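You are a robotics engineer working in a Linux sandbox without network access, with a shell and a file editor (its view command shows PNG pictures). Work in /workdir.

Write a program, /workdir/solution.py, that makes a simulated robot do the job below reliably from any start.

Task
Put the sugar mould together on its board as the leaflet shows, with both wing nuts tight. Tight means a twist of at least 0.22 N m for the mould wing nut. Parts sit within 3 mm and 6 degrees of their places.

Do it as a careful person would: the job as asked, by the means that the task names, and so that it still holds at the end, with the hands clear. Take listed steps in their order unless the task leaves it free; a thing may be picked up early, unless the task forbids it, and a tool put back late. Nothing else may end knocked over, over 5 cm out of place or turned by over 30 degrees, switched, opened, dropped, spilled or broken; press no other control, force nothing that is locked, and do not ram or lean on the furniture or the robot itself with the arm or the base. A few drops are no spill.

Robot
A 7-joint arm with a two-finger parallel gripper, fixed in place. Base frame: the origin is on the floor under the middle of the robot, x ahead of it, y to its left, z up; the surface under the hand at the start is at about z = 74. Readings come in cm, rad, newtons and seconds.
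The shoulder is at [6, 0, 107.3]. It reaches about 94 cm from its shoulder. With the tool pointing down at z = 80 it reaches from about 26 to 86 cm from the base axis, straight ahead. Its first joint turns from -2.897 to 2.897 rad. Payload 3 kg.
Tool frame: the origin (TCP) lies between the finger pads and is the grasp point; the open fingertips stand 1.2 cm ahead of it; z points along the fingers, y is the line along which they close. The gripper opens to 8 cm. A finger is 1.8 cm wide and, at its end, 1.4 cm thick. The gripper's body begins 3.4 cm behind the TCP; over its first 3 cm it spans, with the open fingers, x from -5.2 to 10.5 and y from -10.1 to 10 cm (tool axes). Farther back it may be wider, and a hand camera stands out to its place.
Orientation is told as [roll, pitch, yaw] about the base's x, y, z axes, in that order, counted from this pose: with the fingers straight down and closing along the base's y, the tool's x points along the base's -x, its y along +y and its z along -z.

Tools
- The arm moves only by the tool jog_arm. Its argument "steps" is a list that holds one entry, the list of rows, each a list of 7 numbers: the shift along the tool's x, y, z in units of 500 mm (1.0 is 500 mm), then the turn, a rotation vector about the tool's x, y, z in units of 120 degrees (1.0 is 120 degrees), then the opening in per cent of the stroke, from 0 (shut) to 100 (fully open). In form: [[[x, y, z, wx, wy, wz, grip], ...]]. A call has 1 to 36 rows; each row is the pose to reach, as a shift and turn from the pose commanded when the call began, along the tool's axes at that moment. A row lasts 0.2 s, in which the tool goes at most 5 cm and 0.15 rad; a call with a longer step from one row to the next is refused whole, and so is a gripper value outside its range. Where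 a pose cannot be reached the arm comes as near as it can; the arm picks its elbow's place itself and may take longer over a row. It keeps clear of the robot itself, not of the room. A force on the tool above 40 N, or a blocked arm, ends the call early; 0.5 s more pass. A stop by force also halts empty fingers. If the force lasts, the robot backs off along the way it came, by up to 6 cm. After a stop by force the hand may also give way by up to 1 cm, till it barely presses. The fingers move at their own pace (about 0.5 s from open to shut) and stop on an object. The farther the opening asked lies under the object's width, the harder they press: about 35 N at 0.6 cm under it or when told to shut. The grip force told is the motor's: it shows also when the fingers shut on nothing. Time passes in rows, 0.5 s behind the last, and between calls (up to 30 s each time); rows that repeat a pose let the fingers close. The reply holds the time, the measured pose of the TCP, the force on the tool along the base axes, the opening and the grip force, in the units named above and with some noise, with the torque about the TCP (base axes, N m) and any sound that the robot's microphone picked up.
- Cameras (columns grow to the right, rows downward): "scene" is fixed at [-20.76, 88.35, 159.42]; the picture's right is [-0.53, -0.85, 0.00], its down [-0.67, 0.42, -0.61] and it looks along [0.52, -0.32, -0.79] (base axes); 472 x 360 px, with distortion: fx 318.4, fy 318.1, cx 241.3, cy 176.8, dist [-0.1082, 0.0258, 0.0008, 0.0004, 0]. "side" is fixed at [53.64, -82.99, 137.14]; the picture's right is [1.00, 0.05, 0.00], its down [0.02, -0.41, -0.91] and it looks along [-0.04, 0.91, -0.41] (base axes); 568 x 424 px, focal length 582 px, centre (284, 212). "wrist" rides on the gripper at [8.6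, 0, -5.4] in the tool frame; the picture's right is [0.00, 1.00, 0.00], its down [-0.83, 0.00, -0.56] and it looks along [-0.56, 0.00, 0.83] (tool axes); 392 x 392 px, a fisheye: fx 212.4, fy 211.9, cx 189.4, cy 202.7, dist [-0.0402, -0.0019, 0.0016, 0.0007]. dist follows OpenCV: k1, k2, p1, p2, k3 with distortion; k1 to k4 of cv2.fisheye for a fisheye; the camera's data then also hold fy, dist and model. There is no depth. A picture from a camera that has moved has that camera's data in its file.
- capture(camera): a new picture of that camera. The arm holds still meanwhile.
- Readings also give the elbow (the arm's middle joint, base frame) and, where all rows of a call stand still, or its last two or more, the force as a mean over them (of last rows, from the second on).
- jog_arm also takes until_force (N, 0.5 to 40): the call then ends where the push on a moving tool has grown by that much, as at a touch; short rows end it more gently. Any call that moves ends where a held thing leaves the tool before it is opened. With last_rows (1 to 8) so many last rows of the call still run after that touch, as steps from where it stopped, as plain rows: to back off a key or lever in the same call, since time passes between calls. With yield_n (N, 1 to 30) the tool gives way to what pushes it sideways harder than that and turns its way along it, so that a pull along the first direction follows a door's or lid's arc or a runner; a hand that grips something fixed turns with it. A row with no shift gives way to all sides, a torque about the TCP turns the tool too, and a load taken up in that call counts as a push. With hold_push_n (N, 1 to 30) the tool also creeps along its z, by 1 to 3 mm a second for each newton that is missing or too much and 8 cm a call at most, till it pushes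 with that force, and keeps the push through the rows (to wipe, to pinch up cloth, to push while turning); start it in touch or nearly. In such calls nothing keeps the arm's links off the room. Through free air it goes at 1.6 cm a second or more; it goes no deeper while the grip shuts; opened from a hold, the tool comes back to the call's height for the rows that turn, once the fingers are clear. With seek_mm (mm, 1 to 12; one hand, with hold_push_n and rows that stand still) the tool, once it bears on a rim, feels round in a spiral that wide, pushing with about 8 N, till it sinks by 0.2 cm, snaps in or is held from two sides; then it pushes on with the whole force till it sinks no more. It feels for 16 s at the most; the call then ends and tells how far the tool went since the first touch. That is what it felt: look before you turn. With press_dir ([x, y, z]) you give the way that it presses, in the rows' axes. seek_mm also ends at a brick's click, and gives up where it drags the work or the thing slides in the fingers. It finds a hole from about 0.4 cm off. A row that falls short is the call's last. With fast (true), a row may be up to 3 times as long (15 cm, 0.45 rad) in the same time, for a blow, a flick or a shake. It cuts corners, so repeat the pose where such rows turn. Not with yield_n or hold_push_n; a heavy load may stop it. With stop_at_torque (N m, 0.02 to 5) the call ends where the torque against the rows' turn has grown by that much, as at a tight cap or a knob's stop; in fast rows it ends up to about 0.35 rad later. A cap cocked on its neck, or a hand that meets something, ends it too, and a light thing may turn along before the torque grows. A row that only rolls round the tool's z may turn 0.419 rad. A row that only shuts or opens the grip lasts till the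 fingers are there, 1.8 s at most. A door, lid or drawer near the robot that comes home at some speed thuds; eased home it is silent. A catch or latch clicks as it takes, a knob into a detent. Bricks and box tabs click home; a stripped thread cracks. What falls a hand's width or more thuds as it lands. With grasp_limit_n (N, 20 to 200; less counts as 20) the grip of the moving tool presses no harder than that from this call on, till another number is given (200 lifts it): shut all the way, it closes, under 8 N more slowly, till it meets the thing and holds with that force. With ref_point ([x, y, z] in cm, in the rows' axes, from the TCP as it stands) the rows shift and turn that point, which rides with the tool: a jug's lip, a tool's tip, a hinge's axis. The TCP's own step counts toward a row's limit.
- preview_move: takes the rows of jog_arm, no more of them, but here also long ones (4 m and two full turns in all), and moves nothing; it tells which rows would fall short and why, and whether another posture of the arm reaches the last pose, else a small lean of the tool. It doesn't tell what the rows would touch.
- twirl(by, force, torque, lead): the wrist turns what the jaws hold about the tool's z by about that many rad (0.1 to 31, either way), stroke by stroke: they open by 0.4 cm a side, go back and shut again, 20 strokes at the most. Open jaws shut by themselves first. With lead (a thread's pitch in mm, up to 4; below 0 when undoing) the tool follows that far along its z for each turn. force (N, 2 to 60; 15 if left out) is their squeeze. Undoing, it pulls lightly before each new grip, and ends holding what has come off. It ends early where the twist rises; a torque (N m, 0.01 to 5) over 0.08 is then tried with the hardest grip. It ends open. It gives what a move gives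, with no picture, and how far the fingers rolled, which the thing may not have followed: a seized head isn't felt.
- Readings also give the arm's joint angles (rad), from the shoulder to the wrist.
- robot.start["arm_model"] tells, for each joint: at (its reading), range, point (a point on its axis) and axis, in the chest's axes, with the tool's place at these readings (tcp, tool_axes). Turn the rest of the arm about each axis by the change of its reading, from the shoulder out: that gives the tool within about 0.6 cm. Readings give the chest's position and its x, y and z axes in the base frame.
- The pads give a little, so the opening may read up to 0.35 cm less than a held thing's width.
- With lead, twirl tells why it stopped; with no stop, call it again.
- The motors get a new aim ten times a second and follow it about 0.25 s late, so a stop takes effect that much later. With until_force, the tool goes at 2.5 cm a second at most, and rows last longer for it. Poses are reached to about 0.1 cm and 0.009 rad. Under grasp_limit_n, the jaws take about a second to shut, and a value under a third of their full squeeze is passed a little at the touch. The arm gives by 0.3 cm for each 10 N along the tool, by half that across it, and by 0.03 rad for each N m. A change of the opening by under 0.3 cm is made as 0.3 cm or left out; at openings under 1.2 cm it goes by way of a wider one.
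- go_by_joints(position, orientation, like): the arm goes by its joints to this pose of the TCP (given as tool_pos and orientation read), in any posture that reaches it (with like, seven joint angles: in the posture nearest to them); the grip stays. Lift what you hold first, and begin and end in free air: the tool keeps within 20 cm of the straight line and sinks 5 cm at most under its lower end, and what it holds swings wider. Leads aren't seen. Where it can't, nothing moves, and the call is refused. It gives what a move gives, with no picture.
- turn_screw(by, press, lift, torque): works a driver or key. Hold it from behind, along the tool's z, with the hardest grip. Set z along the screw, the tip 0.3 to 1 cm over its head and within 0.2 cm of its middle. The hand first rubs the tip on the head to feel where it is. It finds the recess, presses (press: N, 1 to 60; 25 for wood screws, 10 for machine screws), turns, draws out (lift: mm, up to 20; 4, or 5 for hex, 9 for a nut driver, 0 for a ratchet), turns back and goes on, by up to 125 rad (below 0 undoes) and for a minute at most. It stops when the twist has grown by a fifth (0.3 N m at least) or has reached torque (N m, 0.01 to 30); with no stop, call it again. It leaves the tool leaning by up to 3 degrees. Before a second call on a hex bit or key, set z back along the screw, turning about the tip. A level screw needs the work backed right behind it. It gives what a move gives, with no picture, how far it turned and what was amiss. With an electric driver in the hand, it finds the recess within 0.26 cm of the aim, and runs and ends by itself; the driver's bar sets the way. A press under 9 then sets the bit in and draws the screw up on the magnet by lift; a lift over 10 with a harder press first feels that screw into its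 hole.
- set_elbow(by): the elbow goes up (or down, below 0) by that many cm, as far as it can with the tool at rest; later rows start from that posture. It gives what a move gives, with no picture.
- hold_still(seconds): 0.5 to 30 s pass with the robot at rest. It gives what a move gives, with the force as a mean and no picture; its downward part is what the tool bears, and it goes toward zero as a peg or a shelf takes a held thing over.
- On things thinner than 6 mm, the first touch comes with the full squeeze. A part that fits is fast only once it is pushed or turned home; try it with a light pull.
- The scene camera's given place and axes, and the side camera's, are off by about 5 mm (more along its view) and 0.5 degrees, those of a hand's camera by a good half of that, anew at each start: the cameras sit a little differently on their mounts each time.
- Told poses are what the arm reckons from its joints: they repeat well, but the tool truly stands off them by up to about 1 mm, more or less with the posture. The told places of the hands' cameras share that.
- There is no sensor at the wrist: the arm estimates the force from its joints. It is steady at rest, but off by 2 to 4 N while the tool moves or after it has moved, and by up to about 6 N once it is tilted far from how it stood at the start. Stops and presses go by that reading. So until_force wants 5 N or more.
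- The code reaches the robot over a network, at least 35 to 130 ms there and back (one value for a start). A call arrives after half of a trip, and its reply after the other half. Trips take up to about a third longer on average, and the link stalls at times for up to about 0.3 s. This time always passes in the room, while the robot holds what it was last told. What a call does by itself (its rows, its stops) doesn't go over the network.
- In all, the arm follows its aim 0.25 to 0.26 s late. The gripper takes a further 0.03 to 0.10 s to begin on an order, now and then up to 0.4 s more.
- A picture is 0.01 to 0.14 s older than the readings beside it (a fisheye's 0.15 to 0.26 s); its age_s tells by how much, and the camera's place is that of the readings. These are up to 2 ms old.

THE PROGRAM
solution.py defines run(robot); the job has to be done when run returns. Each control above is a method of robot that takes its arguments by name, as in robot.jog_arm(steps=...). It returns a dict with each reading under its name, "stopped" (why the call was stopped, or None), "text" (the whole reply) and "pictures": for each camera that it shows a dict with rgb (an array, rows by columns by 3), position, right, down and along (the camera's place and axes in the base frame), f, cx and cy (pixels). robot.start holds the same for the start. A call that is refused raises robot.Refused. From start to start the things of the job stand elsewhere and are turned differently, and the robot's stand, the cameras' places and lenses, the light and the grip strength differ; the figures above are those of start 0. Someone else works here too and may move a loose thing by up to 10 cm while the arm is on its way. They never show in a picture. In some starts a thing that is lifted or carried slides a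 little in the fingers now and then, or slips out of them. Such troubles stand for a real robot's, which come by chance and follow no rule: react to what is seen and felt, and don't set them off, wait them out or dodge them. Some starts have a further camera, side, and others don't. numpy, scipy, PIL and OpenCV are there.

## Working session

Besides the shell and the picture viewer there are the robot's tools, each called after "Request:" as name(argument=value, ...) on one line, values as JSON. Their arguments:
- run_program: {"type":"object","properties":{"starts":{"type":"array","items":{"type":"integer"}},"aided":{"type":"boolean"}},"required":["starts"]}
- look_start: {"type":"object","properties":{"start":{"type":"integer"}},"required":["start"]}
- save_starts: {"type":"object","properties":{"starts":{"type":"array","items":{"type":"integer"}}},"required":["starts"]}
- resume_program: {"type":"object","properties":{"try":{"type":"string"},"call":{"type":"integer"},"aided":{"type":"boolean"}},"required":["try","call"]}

Start 0 reads:
time_s: 0.0
tool_pos: [41.18, 27.92, 108.79]
orientation: [0.002, 0.0, 0.002]
contact_force: [0.0, 0.0, 0.0]
moment: [0.0, 0.0, 0.0]
gripper_width: 7.99
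finger_force: 0.0
joint angles: [0.649, -0.309, 0.019, 2.36, 0.009, 1.091, 0.661]
elbow: [4.49, -0.91, 139.89]
chest position: [0.02, -0.01, 107.3]
chest axes: [[1.0, 0.0002, 0.0], [-0.0002, 1.0, 0.0], [0.0, 0.0, 1.0]]
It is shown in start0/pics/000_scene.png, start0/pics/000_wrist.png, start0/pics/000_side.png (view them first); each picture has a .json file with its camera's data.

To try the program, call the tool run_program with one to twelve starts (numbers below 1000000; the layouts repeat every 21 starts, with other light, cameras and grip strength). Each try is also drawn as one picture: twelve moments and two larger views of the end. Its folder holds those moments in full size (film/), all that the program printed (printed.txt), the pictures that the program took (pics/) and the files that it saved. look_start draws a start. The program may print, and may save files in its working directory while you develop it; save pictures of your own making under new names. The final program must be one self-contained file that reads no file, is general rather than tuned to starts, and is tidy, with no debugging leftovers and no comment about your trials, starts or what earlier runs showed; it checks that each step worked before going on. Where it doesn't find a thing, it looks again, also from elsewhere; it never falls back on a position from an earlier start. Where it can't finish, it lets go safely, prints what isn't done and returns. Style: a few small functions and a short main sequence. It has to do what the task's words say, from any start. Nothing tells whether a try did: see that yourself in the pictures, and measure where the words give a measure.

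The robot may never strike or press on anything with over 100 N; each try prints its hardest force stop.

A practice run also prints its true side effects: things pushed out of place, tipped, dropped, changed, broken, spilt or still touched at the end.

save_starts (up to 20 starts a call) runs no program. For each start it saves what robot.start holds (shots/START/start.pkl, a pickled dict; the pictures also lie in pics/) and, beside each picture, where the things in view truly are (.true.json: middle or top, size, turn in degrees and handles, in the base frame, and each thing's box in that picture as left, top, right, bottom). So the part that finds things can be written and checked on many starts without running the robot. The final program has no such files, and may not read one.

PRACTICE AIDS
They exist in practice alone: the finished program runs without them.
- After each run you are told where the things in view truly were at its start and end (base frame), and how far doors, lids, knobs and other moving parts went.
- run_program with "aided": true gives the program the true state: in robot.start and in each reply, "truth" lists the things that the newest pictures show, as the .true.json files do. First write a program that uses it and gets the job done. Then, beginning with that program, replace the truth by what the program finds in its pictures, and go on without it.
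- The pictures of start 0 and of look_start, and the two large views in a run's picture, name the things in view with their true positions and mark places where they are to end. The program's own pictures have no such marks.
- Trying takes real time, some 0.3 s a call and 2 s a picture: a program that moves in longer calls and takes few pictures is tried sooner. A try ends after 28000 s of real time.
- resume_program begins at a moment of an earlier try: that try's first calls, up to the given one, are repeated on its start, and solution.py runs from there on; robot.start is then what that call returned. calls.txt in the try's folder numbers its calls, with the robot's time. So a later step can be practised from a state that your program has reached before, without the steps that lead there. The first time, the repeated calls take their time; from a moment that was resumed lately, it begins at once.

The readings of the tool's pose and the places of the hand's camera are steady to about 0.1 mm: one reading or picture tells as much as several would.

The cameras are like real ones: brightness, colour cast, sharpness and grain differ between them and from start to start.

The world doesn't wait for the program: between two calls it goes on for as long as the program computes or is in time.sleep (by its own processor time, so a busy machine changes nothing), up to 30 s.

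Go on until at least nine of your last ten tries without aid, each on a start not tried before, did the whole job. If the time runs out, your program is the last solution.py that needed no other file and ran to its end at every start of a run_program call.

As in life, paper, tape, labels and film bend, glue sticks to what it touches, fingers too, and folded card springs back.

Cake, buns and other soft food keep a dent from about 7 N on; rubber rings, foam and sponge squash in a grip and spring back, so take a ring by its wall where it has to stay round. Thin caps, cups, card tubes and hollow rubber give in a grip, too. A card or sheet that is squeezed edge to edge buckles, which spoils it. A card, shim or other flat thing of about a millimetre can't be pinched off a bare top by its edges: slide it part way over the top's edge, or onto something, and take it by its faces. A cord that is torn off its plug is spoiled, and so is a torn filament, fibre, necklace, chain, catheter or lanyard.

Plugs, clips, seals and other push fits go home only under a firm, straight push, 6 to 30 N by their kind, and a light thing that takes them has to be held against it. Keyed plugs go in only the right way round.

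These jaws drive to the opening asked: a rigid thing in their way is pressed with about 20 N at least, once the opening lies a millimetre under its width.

```bash
cd /workdir; ls -laR . | head -50; cat start0/pics/*.json; nproc; python3 -c "import cv2, scipy, numpy; print(cv2.__version__, scipy.__version__, numpy.__version__)"
```

```text
.:
total 16
drwxr-xr-x  4 agent agent 4096 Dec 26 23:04 .
drwxr-xr-x 22 root  root  4096 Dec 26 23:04 ..
drwxr-xr-x  2 agent agent 4096 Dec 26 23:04 pics
drwxr-xr-x  3 agent agent 4096 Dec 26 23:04 start0

./pics:
total 8
drwxr-xr-x 2 agent agent 4096 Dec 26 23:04 .
drwxr-xr-x 4 agent agent 4096 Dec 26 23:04 ..

./start0:
total 12
drwxr-xr-x 3 agent agent 4096 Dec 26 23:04 .
drwxr-xr-x 4 agent agent 4096 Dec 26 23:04 ..
drwxr-xr-x 2 agent agent 4096 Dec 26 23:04 pics

./start0/pics:
total 900
drwxr-xr-x 2 agent agent   4096 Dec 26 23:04 .
drwxr-xr-x 3 agent agent   4096 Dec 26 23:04 ..
-rw-r--r-- 1 agent agent    274 Jan  1  1970 000_scene.json
-rw-r--r-- 1 agent agent 290756 Jan  1  1970 000_scene.png
-rw-r--r-- 1 agent agent    193 Jan  1  1970 000_side.json
-rw-r--r-- 1 agent agent 376353 Jan  1  1970 000_side.png
-rw-r--r-- 1 agent agent    270 Jan  1  1970 000_wrist.json
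-rw-r--r-- 1 agent agent 231842 Jan  1  1970 000_wrist.png
{"position": [-20.76, 88.35, 159.42], "right": [-0.528, -0.8493, 0.0], "down": [-0.6748, 0.4195, -0.6072], "along": [0.5157, -0.3206, -0.7945], "f": 318.4, "cx": 241.3, "cy": 176.8, "fy": 318.1, "dist": [-0.1082, 0.0258, 0.0008, 0.0004, 0], "model": "radial", "age_s": 0.09}{"position": [53.64, -82.99, 137.14], "right": [0.9988, 0.049, 0.0], "down": [0.02, -0.4081, -0.9127], "along": [-0.0447, 0.9116, -0.4086], "f": 582.5, "cx": 284.0, "cy": 212.0, "age_s": 0.064}{"position": [32.65, 27.85, 114.25], "right": [-0.0039, 1.0, 0.0012], "down": [0.8276, 0.0025, 0.5613], "along": [0.5613, 0.0032, -0.8276], "f": 212.4, "cx": 189.4, "cy": 202.7, "fy": 211.9, "dist": [-0.0402, -0.0019, 0.0016, 0.0007], "model": "fisheye", "age_s": 0.234}2
4.12.0 1.16.1 2.3.5
```

View /workdir/start0/pics/000_scene.png

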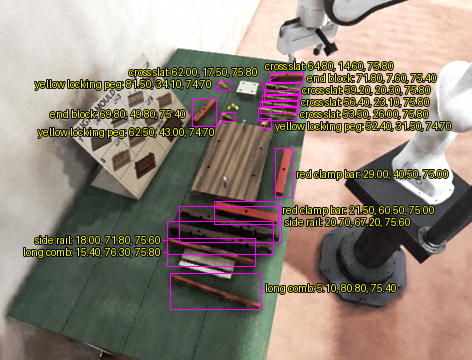

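View /workdir/start0/pics/000_wrist.png

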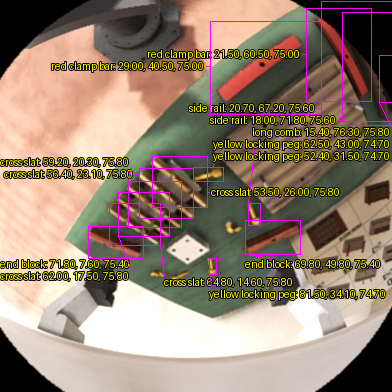

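View /workdir/start0/pics/000_side.png

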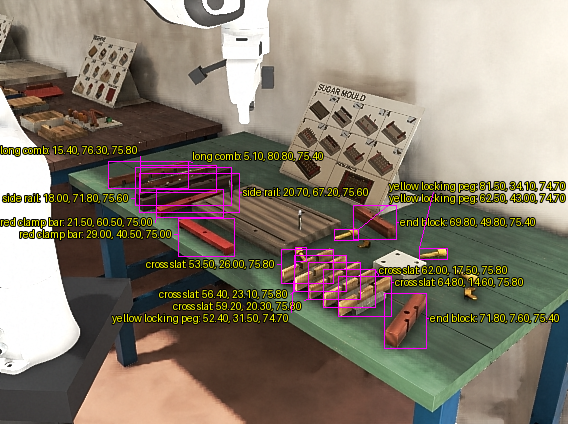

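Request:
save_starts(starts=[0,1,2,3,4,5,6,7,8,9,10,11,12,13,14,15,16,17,18,19])

```text
shots/0: start.pkl, pics/000_scene.true.json, pics/000_wrist.true.json, pics/000_side.true.json
shots/1: start.pkl, pics/000_scene.true.json, pics/000_wrist.true.json, pics/000_side.true.json
shots/2: start.pkl, pics/000_scene.true.json, pics/000_wrist.true.json, pics/000_side.true.json
shots/3: start.pkl, pics/000_scene.true.json, pics/000_wrist.true.json, pics/000_side.true.json
shots/4: start.pkl, pics/000_scene.true.json, pics/000_wrist.true.json, pics/000_side.true.json
shots/5: start.pkl, pics/000_scene.true.json, pics/000_wrist.true.json, pics/000_side.true.json
shots/6: start.pkl, pics/000_scene.true.json, pics/000_wrist.true.json, pics/000_side.true.json
shots/7: start.pkl, pics/000_scene.true.json, pics/000_wrist.true.json, pics/000_side.true.json
shots/8: start.pkl, pics/000_scene.true.json, pics/000_wrist.true.json, pics/000_side.true.json
shots/9: start.pkl, pics/000_scene.true.json, pics/000_wrist.true.json, pics/000_side.true.json
shots/10: start.pkl, pics/000_scene.true.json, pics/000_wrist.true.json, pics/000_side.true.json
shots/11: start.pkl, pics/000_scene.true.json, pics/000_wrist.true.json, pics/000_side.true.json
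shots/12: start.pkl, pics/000_scene.true.json, pics/000_wrist.true.json, pics/000_side.true.json
shots/13: start.pkl, pics/000_scene.true.json, pics/000_wrist.true.json, pics/000_side.true.json
shots/14: start.pkl, pics/000_scene.true.json, pics/000_wrist.true.json, pics/000_side.true.json
shots/15: start.pkl, pics/000_scene.true.json, pics/000_wrist.true.json, pics/000_side.true.json
shots/16: start.pkl, pics/000_scene.true.json, pics/000_wrist.true.json, pics/000_side.true.json
shots/17: start.pkl, pics/000_scene.true.json, pics/000_wrist.true.json, pics/000_side.true.json
shots/18: start.pkl, pics/000_scene.true.json, pics/000_wrist.true.json, pics/000_side.true.json
shots/19: start.pkl, pics/000_scene.true.json, pics/000_wrist.true.json, pics/000_side.true.json
```

Request:
look_start(start=1)

```text
time_s: 0.0
tool_pos: [46.57, 26.73, 108.1]
orientation: [0.0, 0.0, 0.0]
contact_force: [0.0, 0.0, 0.0]
moment: [0.0, 0.0, 0.0]
gripper_width: 8.0
finger_force: 0.1
joint angles: [0.581, -0.192, 0.002, 2.26, 0.0, 1.073, 0.583]
elbow: [7.71, 1.19, 139.91]
chest position: [-0.0, 0.0, 107.3]
chest axes: [[1.0, 0.0, 0.0], [0.0, 1.0, 0.0], [0.0, 0.0, 1.0]]
pictures: runs/002_start1/pics/000_scene.png, runs/002_start1/pics/000_wrist.png, runs/002_start1/pics/000_side.png
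```

```bash
cd /workdir; ls -R shots/0; cat shots/0/pics/000_scene.true.json; echo; cat shots/0/pics/000_side.true.json | head -c 1500; python3 -c "
import pickle
d=pickle.load(open('shots/0/start.pkl','rb'))
for k,v in d.items():
    if k=='pictures':
        for c,p in v.items(): print(c,{a:(b if a!='rgb' else b.shape) for a,b in p.items()})
    else: print(k,v)
"
```

```text
shots/0:
pics
start.pkl

shots/0/pics:
000_scene.json
000_scene.png
000_scene.true.json
000_side.json
000_side.png
000_side.true.json
000_wrist.json
000_wrist.png
000_wrist.true.json
{"time_s": 0.0, "things": [{"name": "side rail", "centre": [20.7, 67.2, 75.6], "size": [31.2, 2.2, 3.2], "yaw": 42.0, "tilt": 0, "foot_top_z": [74.0, 77.2], "box": [179, 206, 281, 242]}, {"name": "end block", "centre": [69.8, 49.8, 75.4], "size": [2.4, 14.7, 2.8], "yaw": 30.0, "tilt": 0, "foot_top_z": [74.0, 76.8], "box": [192, 98, 216, 126]}, {"name": "long comb", "centre": [5.1, 80.8, 75.4], "size": [25.6, 0.8, 2.8], "yaw": -140.0, "tilt": 0, "foot_top_z": [74.0, 76.8], "box": [170, 273, 261, 309]}, {"name": "red clamp bar", "centre": [21.5, 60.5, 75.0], "size": [2.6, 19.8, 2.0], "yaw": -45.0, "tilt": 0, "foot_top_z": [74.0, 76.0], "box": [214, 201, 278, 224]}, {"name": "side rail", "centre": [18.0, 71.8, 75.6], "size": [31.2, 2.2, 3.2], "yaw": 45.0, "tilt": 0, "foot_top_z": [74.0, 77.2], "box": [167, 221, 273, 254]}, {"name": "end block", "centre": [71.8, 7.6, 75.4], "size": [2.4, 14.7, 2.8], "yaw": -29.0, "tilt": 0, "foot_top_z": [74.0, 76.8], "box": [270, 72, 303, 82]}, {"name": "long comb", "centre": [15.4, 76.3, 75.8], "size": [25.6, 0.8, 2.8], "yaw": 43.0, "tilt": 0, "foot_top_z": [74.4, 77.2], "box": [167, 238, 255, 266]}, {"name": "red clamp bar", "centre": [29.0, 40.5, 75.0], "size": [2.6, 19.8, 2.0], "yaw":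 44.0, "tilt": 0, "foot_top_z": [74.0, 76.0], "box": [275, 148, 292, 197]}, {"name": "cross slat", "centre": [53.5, 26.0, 75.8], "size": [0.8, 14.7, 2.8], "yaw": -45.0, "tilt": 0, "foot_top_z": [74.4, 77.2], "box": [258, 107, 296, 120]}, {"name": "cross slat", "centre": [56.4, 23.1, 75.8], "size": [0.8, 14.7, 2.8], "yaw": -45.0, "tilt": 0, "foot_top_z": [74.4, 77.2], "box": [260, 101, 297, 113]}, {"name": "cross slat", "centre": [59.2, 20.3, 75.8], "size": [0.8, 14.7, 2.8], "yaw": -45.0, "tilt": 0, "foot_top_z": [74.4, 77.2], "box": [262, 95, 298, 106]}, {"name": "cross slat", "centre": [62.0, 17.5, 75.8], "size": [0.8, 14.7, 2.8], "yaw": -45.0, "tilt": 0, "foot_top_z": [74.4, 77.2], "box": [264, 90, 299, 100]}, {"name": "cross slat", "centre": [64.8, 14.6, 75.8], "size": [0.8, 14.7, 2.8], "yaw": -45.0, "tilt": 0, "foot_top_z": [74.4, 77.2], "box": [265, 83, 300, 94]}, {"name": "yellow locking peg", "centre": [52.4, 31.5, 74.7], "size": [1.8, 1.8, 6.0], "yaw": -159.0, "tilt": 84, "foot_top_z": [73.3, 76.2], "box": [261, 118, 271, 128]}, {"name": "yellow locking peg", "centre": [62.5, 43.0, 74.7], "size": [1.8, 1.8, 6.0], "yaw": 118.0, "tilt": 84, "foot_top_z": [73.3, 76.2], "box": [221, 112, 235, 121]}, {"name": "yellow locking peg", "centre": [81.5, 34.1, 74.7], "size": [1.8, 1.8, 6.0], "yaw": 105.0, "tilt": 84, "foot_top_z": [73.3, 76.2], "box": [218, 81, 230, 90]}]}
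{"time_s": 0.0, "things": [{"name": "side rail", "centre": [20.7, 67.2, 75.6], "size": [31.2, 2.2, 3.2], "yaw": 42.0, "tilt": 0, "foot_top_z": [74.0, 77.2], "box": [139, 173, 239, 212]}, {"name": "end block", "centre": [69.8, 49.8, 75.4], "size": [2.4, 14.7, 2.8], "yaw": 30.0, "tilt": 0, "foot_top_z": [74.0, 76.8], "box": [353, 205, 396, 239]}, {"name": "long comb", "centre": [5.1, 80.8, 75.4], "size": [25.6, 0.8, 2.8], "yaw": -140.0, "tilt": 0, "foot_top_z": [74.0, 76.8], "box": [108, 161, 188, 188]}, {"name": "red clamp bar", "centre": [21.5, 60.5, 75.0], "size": [2.6, 19.8, 2.0], "yaw": -45.0, "tilt": 0, "foot_top_z": [74.0, 76.0], "box": [156, 189, 223, 217]}, {"name": "side rail", "centre": [18.0, 71.8, 75.6], "size": [31.2, 2.2, 3.2], "yaw": 45.0, "tilt": 0, "foot_top_z": [74.0, 77.2], "box": [135, 167, 231, 205]}, {"name": "end block", "centre": [71.8, 7.6, 75.4], "size": [2.4, 14.7, 2.8], "yaw": -29.0, "tilt": 0, "foot_top_z": [74.0, 76.8], "box": [384, 293, 426, 348]}, {"name": "long comb", "centre": [15.4, 76.3, 75.8], "size": [25.6, 0.8, 2.8], "yaw": 43.0, "tilt": 0, "foot_top_z": [74.4, 77.2], "box": [140, 165, 216, 192]}, {"name": "red clamp bar", "centre": [29.0, 40.5, 75.0], "size": [2.6, 19.8, 2.0], "yaw": 44.0, "tilt": 0, "foot_top_z": [74.0, 76.0], "box": [178, 218, 234, 256]}, {"name": "cross slat", "centre": [53.5, 26.0, 75.8], "size": [0.8, 14.7, 2.8], "yaw": -45.0, "tilt": 0, "foot_top_z": [74.4, 77.2], "box": [281, 249, 333, 283]}, {"name": "cross slat"stopped None
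text time_s: 0.0
tool_pos: [41.18, 27.92, 108.79]
orientation: [0.002, 0.0, 0.002]
contact_force: [0.0, 0.0, 0.0]
moment: [0.0, 0.0, 0.0]
gripper_width: 7.99
finger_force: 0.0
joint angles: [0.649, -0.309, 0.019, 2.36, 0.009, 1.091, 0.661]
elbow: [4.49, -0.91, 139.89]
chest position: [0.02, -0.01, 107.3]
chest axes: [[1.0, 0.0002, 0.0], [-0.0002, 1.0, 0.0], [0.0, 0.0, 1.0]]
time_s 0.0
tool_pos [41.18, 27.92, 108.79]
orientation [0.002, 0.0, 0.002]
contact_force [0.0, 0.0, 0.0]
moment [0.0, 0.0, 0.0]
gripper_width 7.99
finger_force 0.0
joint angles [0.649, -0.309, 0.019, 2.36, 0.009, 1.091, 0.661]
elbow [4.49, -0.91, 139.89]
chest position [0.02, -0.01, 107.3]
chest axes [[1.0, 0.0002, 0.0], [-0.0002, 1.0, 0.0], [0.0, 0.0, 1.0]]
scene {'position': array([-20.76,  88.35, 159.42]), 'right': array([-0.528 , -0.8493,  0.    ]), 'down': array([-0.6748,  0.4195, -0.6072]), 'along': array([ 0.5157, -0.3206, -0.7945]), 'f': 318.4, 'cx': 241.3, 'cy': 176.8, 'fy': 318.1, 'dist': array([-0.1082,  0.0258,  0.0008,  0.0004,  0.    ]), 'model': 'radial', 'age_s': 0.09, 'rgb': (360, 472, 3)}
wrist {'position': array([ 32.65,  27.85, 114.25]), 'right': array([-0.0039,  1.    ,  0.0012]), 'down': array([0.8276, 0.0025, 0.5613]), 'along': array([ 0.5613,  0.0032, -0.8276]), 'f': 212.4, 'cx': 189.4, 'cy': 202.7, 'fy': 211.9, 'dist': array([-0.0402, -0.0019,  0.0016,  0.0007]), 'model': 'fisheye', 'age_s': 0.234, 'rgb': (392, 392, 3)}
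side {'position': array([ 53.64, -82.99, 137.14]), 'right': array([0.9988, 0.049 , 0.    ]), 'down': array([ 0.02  , -0.4081, -0.9127]), 'along': array([-0.0447,  0.9116, -0.4086]), 'f': 582.5, 'cx': 284.0, 'cy': 212.0, 'age_s': 0.064, 'rgb': (424, 568, 3)}
arm_model {'at': [0.64891, -0.30892, 0.0192, 2.35969, 0.00803, 1.09048, 0.66183], 'range': [[-2.86234, 2.86234], [-1.72788, 1.72788], [-2.86234, 2.86234], [0.10472, 3.03687], [-2.86234, 2.86234], [-0.57596, 3.12414], [-3.64774, 2.07694]], 'point': [[6.0, 0.0, 0.0], [6.0, 0.0, 0.0], [-1.65, -5.81, 30.1], [4.51, -0.93, 32.61], [34.3, 22.46, 22.19], [34.3, 22.46, 22.19], [41.22, 27.89, 11.5]], 'axis': [[0.0, 0.0, 1.0], [-0.6044, 0.7967, 0.0], [-0.2422, -0.1837, 0.9527], [-0.6188, 0.7855, -0.0058], [0.6984, 0.5467, -0.4618], [-0.6159, 0.7878, 0.0013], [-0.0006, 0.0011, -1.0]], 'slides': [False, False, False, False, False, False, False], 'tcp': [41.22, 27.9, 1.5], 'tool_axes': [[-1.0, -0.0017, 0.0006], [-0.0017, 1.0, 0.0011], [-0.0006, 0.0011, -1.0]]}
```

View /workdir/runs/002_start1/pics/000_side.png

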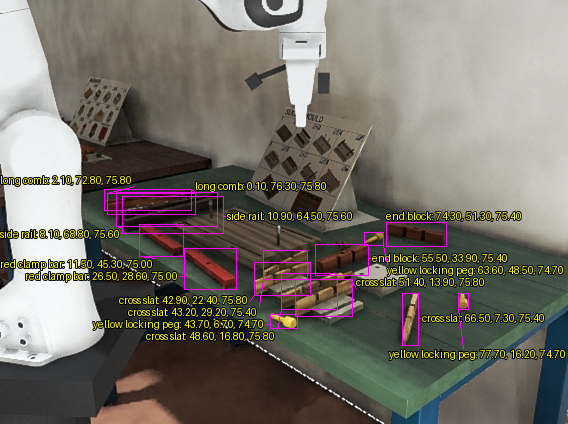

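```bash
cd /workdir; mkdir -p v; cat > up.py <<'E'
import sys,cv2
def up(p,o,s=3,box=None):
    im=cv2.imread(p)
    if box: im=im[box[1]:box[3],box[0]:box[2]]
    cv2.imwrite(o,cv2.resize(im,None,fx=s,fy=s,interpolation=cv2.INTER_CUBIC))
if __name__=='__main__':
    a=sys.argv
    up(a[1],a[2],float(a[3]) if len(a)>3 else 3,[int(x) for x in a[4:8]] if len(a)>4 else None)
E
python3 up.py shots/0/pics/000_side.png v/a.png 3 90 60 520 380; python3 up.py shots/0/pics/000_wrist.png v/b.png 3;  python3 up.py shots/0/pics/000_scene.png v/c.png 4 50 40 330 330
python3 - <<'E'
import pickle,json
for s in range(20):
    d=pickle.load(open(f'shots/{s}/start.pkl','rb'))
    names=set()
    for c in d['pictures']:
        for t in json.load(open(f'shots/{s}/pics/000_{c}.true.json'))['things']: names.add(t['name'])
    print(s,d['tool_pos'],d['orientation'],list(d['pictures']),d['pictures']['scene']['position'],d['pictures']['wrist']['f'],len(names))
E
```

```text
0 [41.18, 27.92, 108.79] [0.002, 0.0, 0.002] ['scene', 'wrist', 'side'] [-20.76  88.35 159.42] 212.4 6
1 [46.57, 26.73, 108.1] [0.0, 0.0, 0.0] ['scene', 'wrist', 'side'] [-31.2   80.39 157.21] 212.4 6
2 [37.66, 30.66, 104.63] [-0.003, 0.002, 0.0] ['scene', 'wrist', 'side'] [ 24.85 -74.86 146.36] 212.4 6
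3 [39.91, -1.0, 102.77] [0.0, 0.0, 0.0] ['scene', 'wrist', 'side'] [-21.42  64.01 174.59] 212.4 6
4 [36.86, 31.6, 107.94] [0.0, 0.0, 0.0] ['scene', 'wrist', 'side'] [-47.74  77.85 154.65] 212.4 6
5 [26.92, 44.51, 98.8] [0.0, 0.0, 0.002] ['scene', 'wrist', 'side'] [-57.13  42.27 145.63] 212.4 6
6 [34.43, 44.16, 108.42] [0.0, 0.0, -0.002] ['scene', 'wrist', 'side'] [ 43.06 -19.74 173.04] 212.4 6
7 [34.97, 43.71, 107.79] [0.0, 0.0, 0.0] ['scene', 'wrist', 'side'] [ -2.38 -93.31 228.15] 212.4 6
8 [48.14, 12.25, 103.84] [0.0, 0.0, 0.0] ['scene', 'wrist', 'side'] [-65.15  48.29 194.18] 212.4 6
9 [43.57, 1.55, 106.03] [0.0, 0.0, 0.0] ['scene', 'wrist', 'side'] [-35.79  58.44 171.09] 212.4 6
10 [41.68, 5.2, 106.57] [0.0, 0.0, -0.002] ['scene', 'wrist', 'side'] [ 37.45 -71.69 153.51] 212.4 6
11 [42.66, -0.19, 102.83] [0.0, -0.002, 0.002] ['scene', 'wrist', 'side'] [-57.12  51.78 146.75] 212.4 6
12 [40.56, 0.14, 105.95] [0.0, 0.0, 0.002] ['scene', 'wrist', 'side'] [-45.96  74.48 148.71] 212.4 6
13 [38.24, 13.02, 100.78] [0.0, 0.0, -0.002] ['scene', 'wrist', 'side'] [-115.5    58.54  190.26] 212.4 6
14 [0.44, 39.68, 97.94] [-0.005, 0.0, 0.007] ['scene', 'wrist', 'side'] [ 52.21 -78.82 159.91] 212.4 6
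15 [28.38, 37.39, 101.34] [0.0, 0.002, -0.002] ['scene', 'wrist', 'side'] [ 57.72 -49.54 148.97] 212.4 6
16 [9.33, 54.78, 106.44] [0.0, 0.0, 0.0] ['scene', 'wrist', 'side'] [-62.01  46.13 144.53] 212.4 6
17 [39.98, -19.39, 103.64] [0.0, 0.0, 0.0] ['scene', 'wrist', 'side'] [ 13.59  71.17 175.38] 212.4 6
18 [38.34, 17.4, 106.33] [0.0, 0.0, 0.0] ['scene', 'wrist', 'side'] [-27.17  68.67 174.61] 212.4 6
19 [42.05, 27.05, 100.46] [0.0, 0.0, 0.003] ['scene', 'wrist', 'side'] [ 44.67 -45.87 169.54] 212.4 6
```

View /workdir/v/a.png

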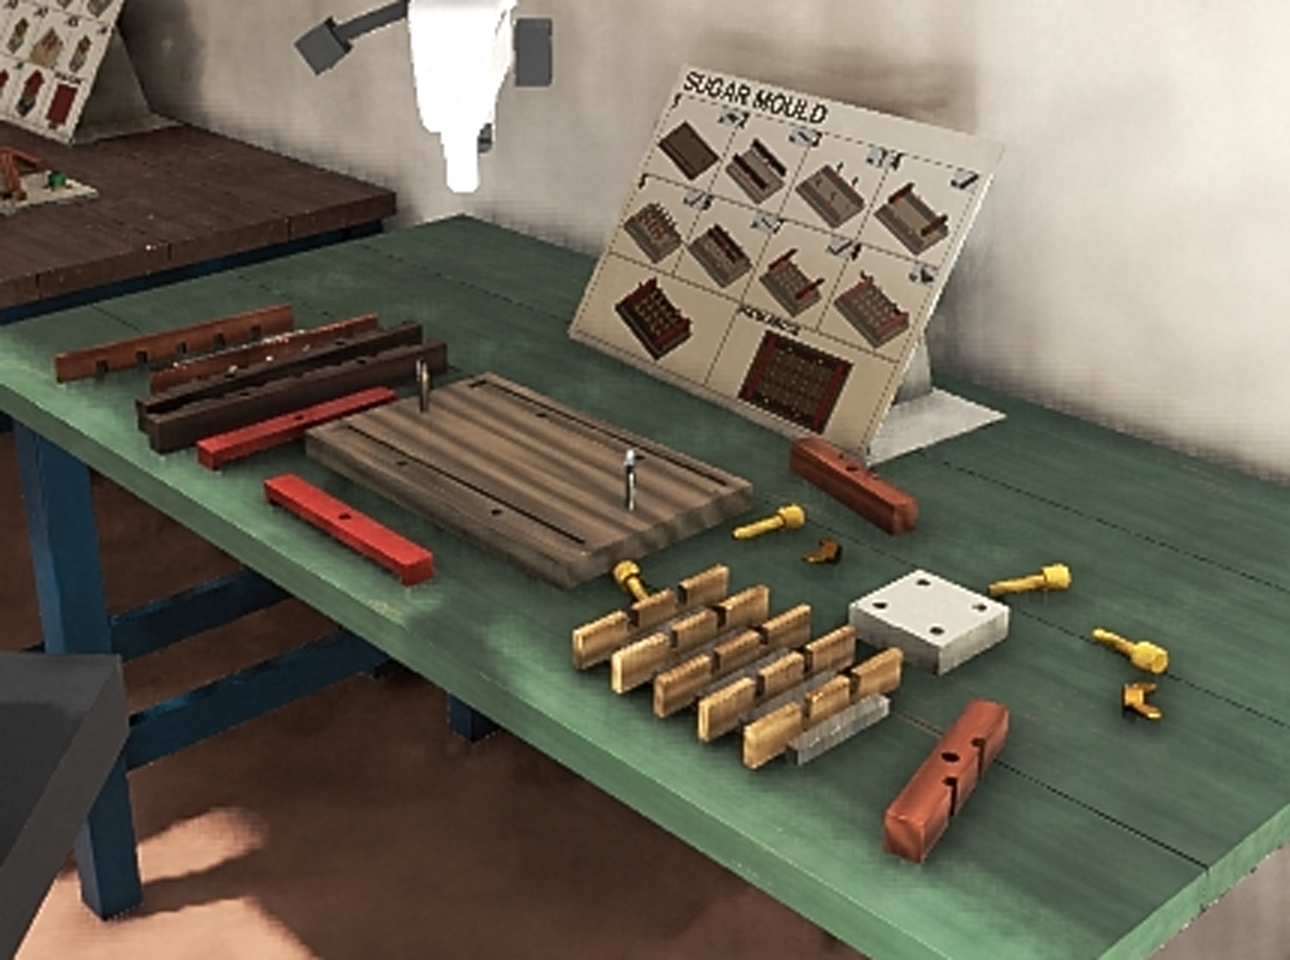

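View /workdir/v/b.png

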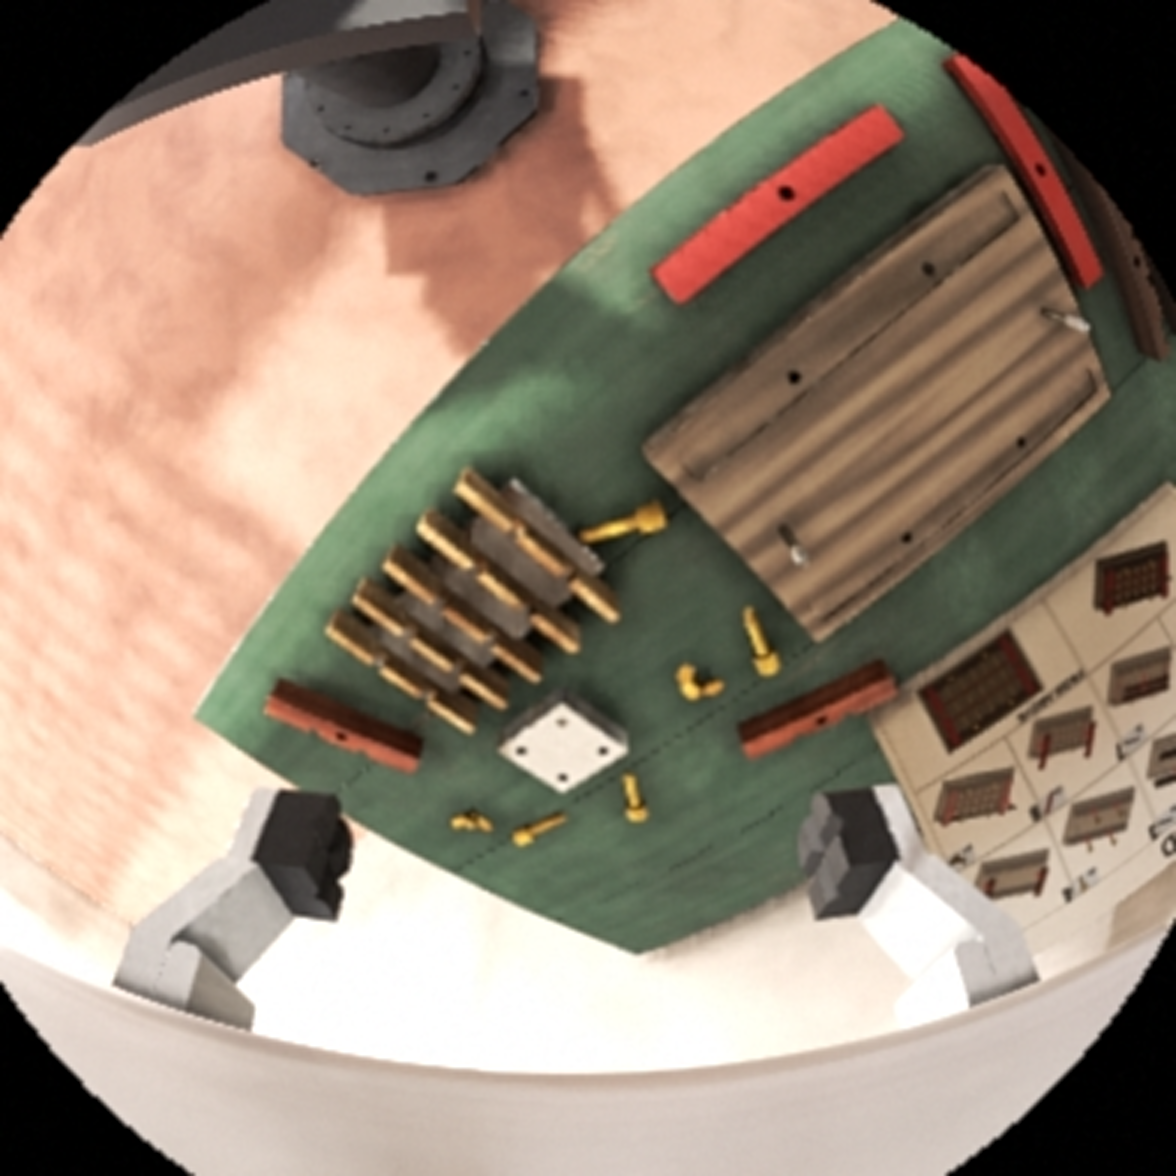

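View /workdir/v/c.png

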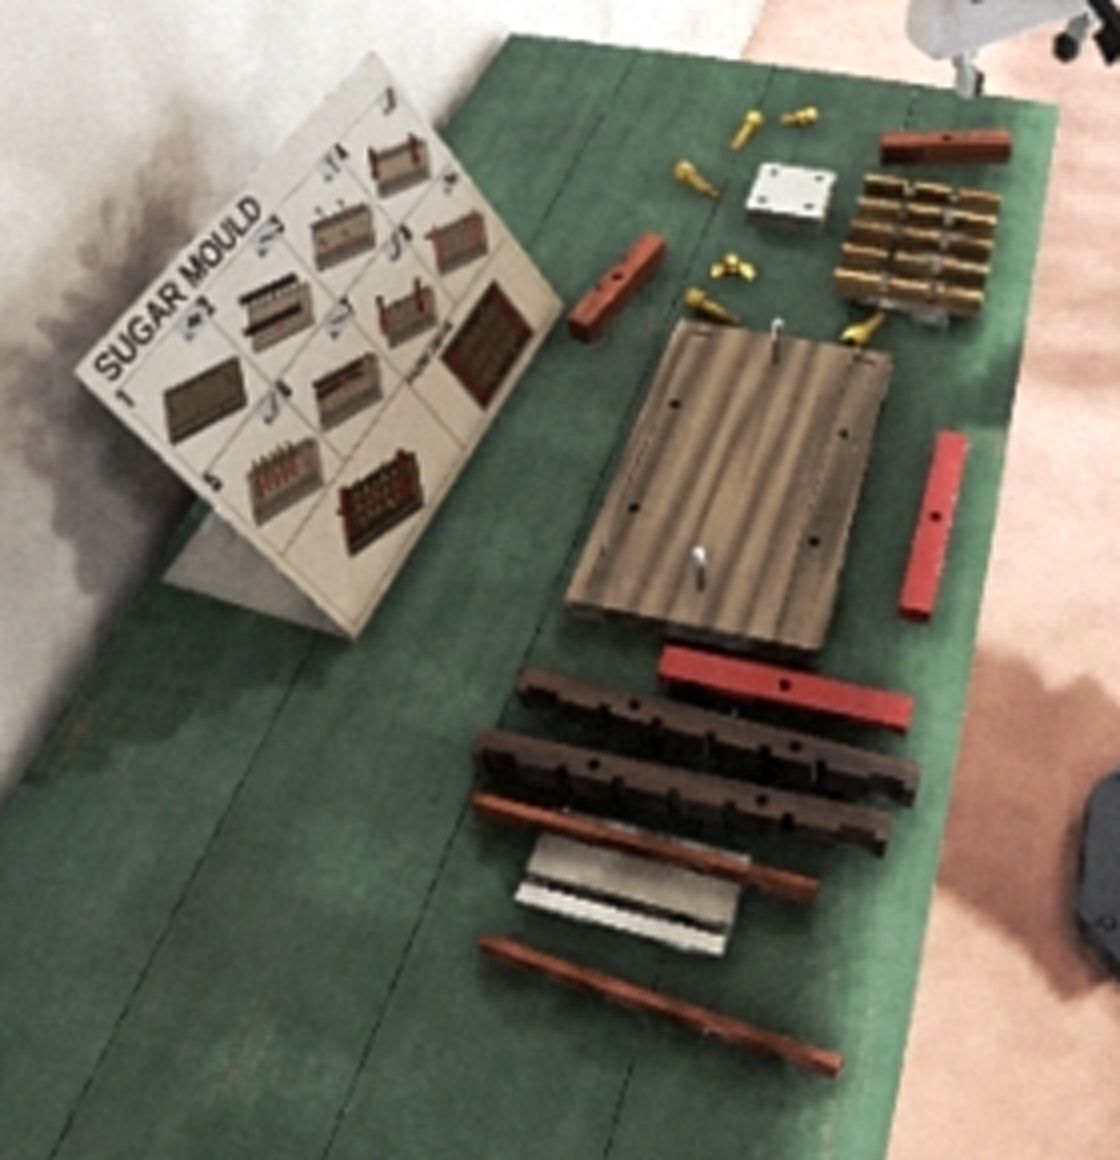

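```bash
cd /workdir; python3 - <<'E'
import cv2,numpy as np
for cam in ['side','scene','wrist']:
  for g in range(0,20,6):
    ims=[]
    for s in range(g,g+6):
        im=cv2.imread(f'shots/{min(s,19)}/pics/000_{cam}.png')
        im=cv2.resize(im,(640,480)) if cam!='wrist' else cv2.resize(im,(560,560))
        cv2.putText(im,str(s),(5,30),0,1,(0,255,255),2); ims.append(im)
    cv2.imwrite(f'v/m_{cam}_{g}.jpg',np.vstack([np.hstack(ims[:3]),np.hstack(ims[3:])]))
E
```

```text
(no output)
```

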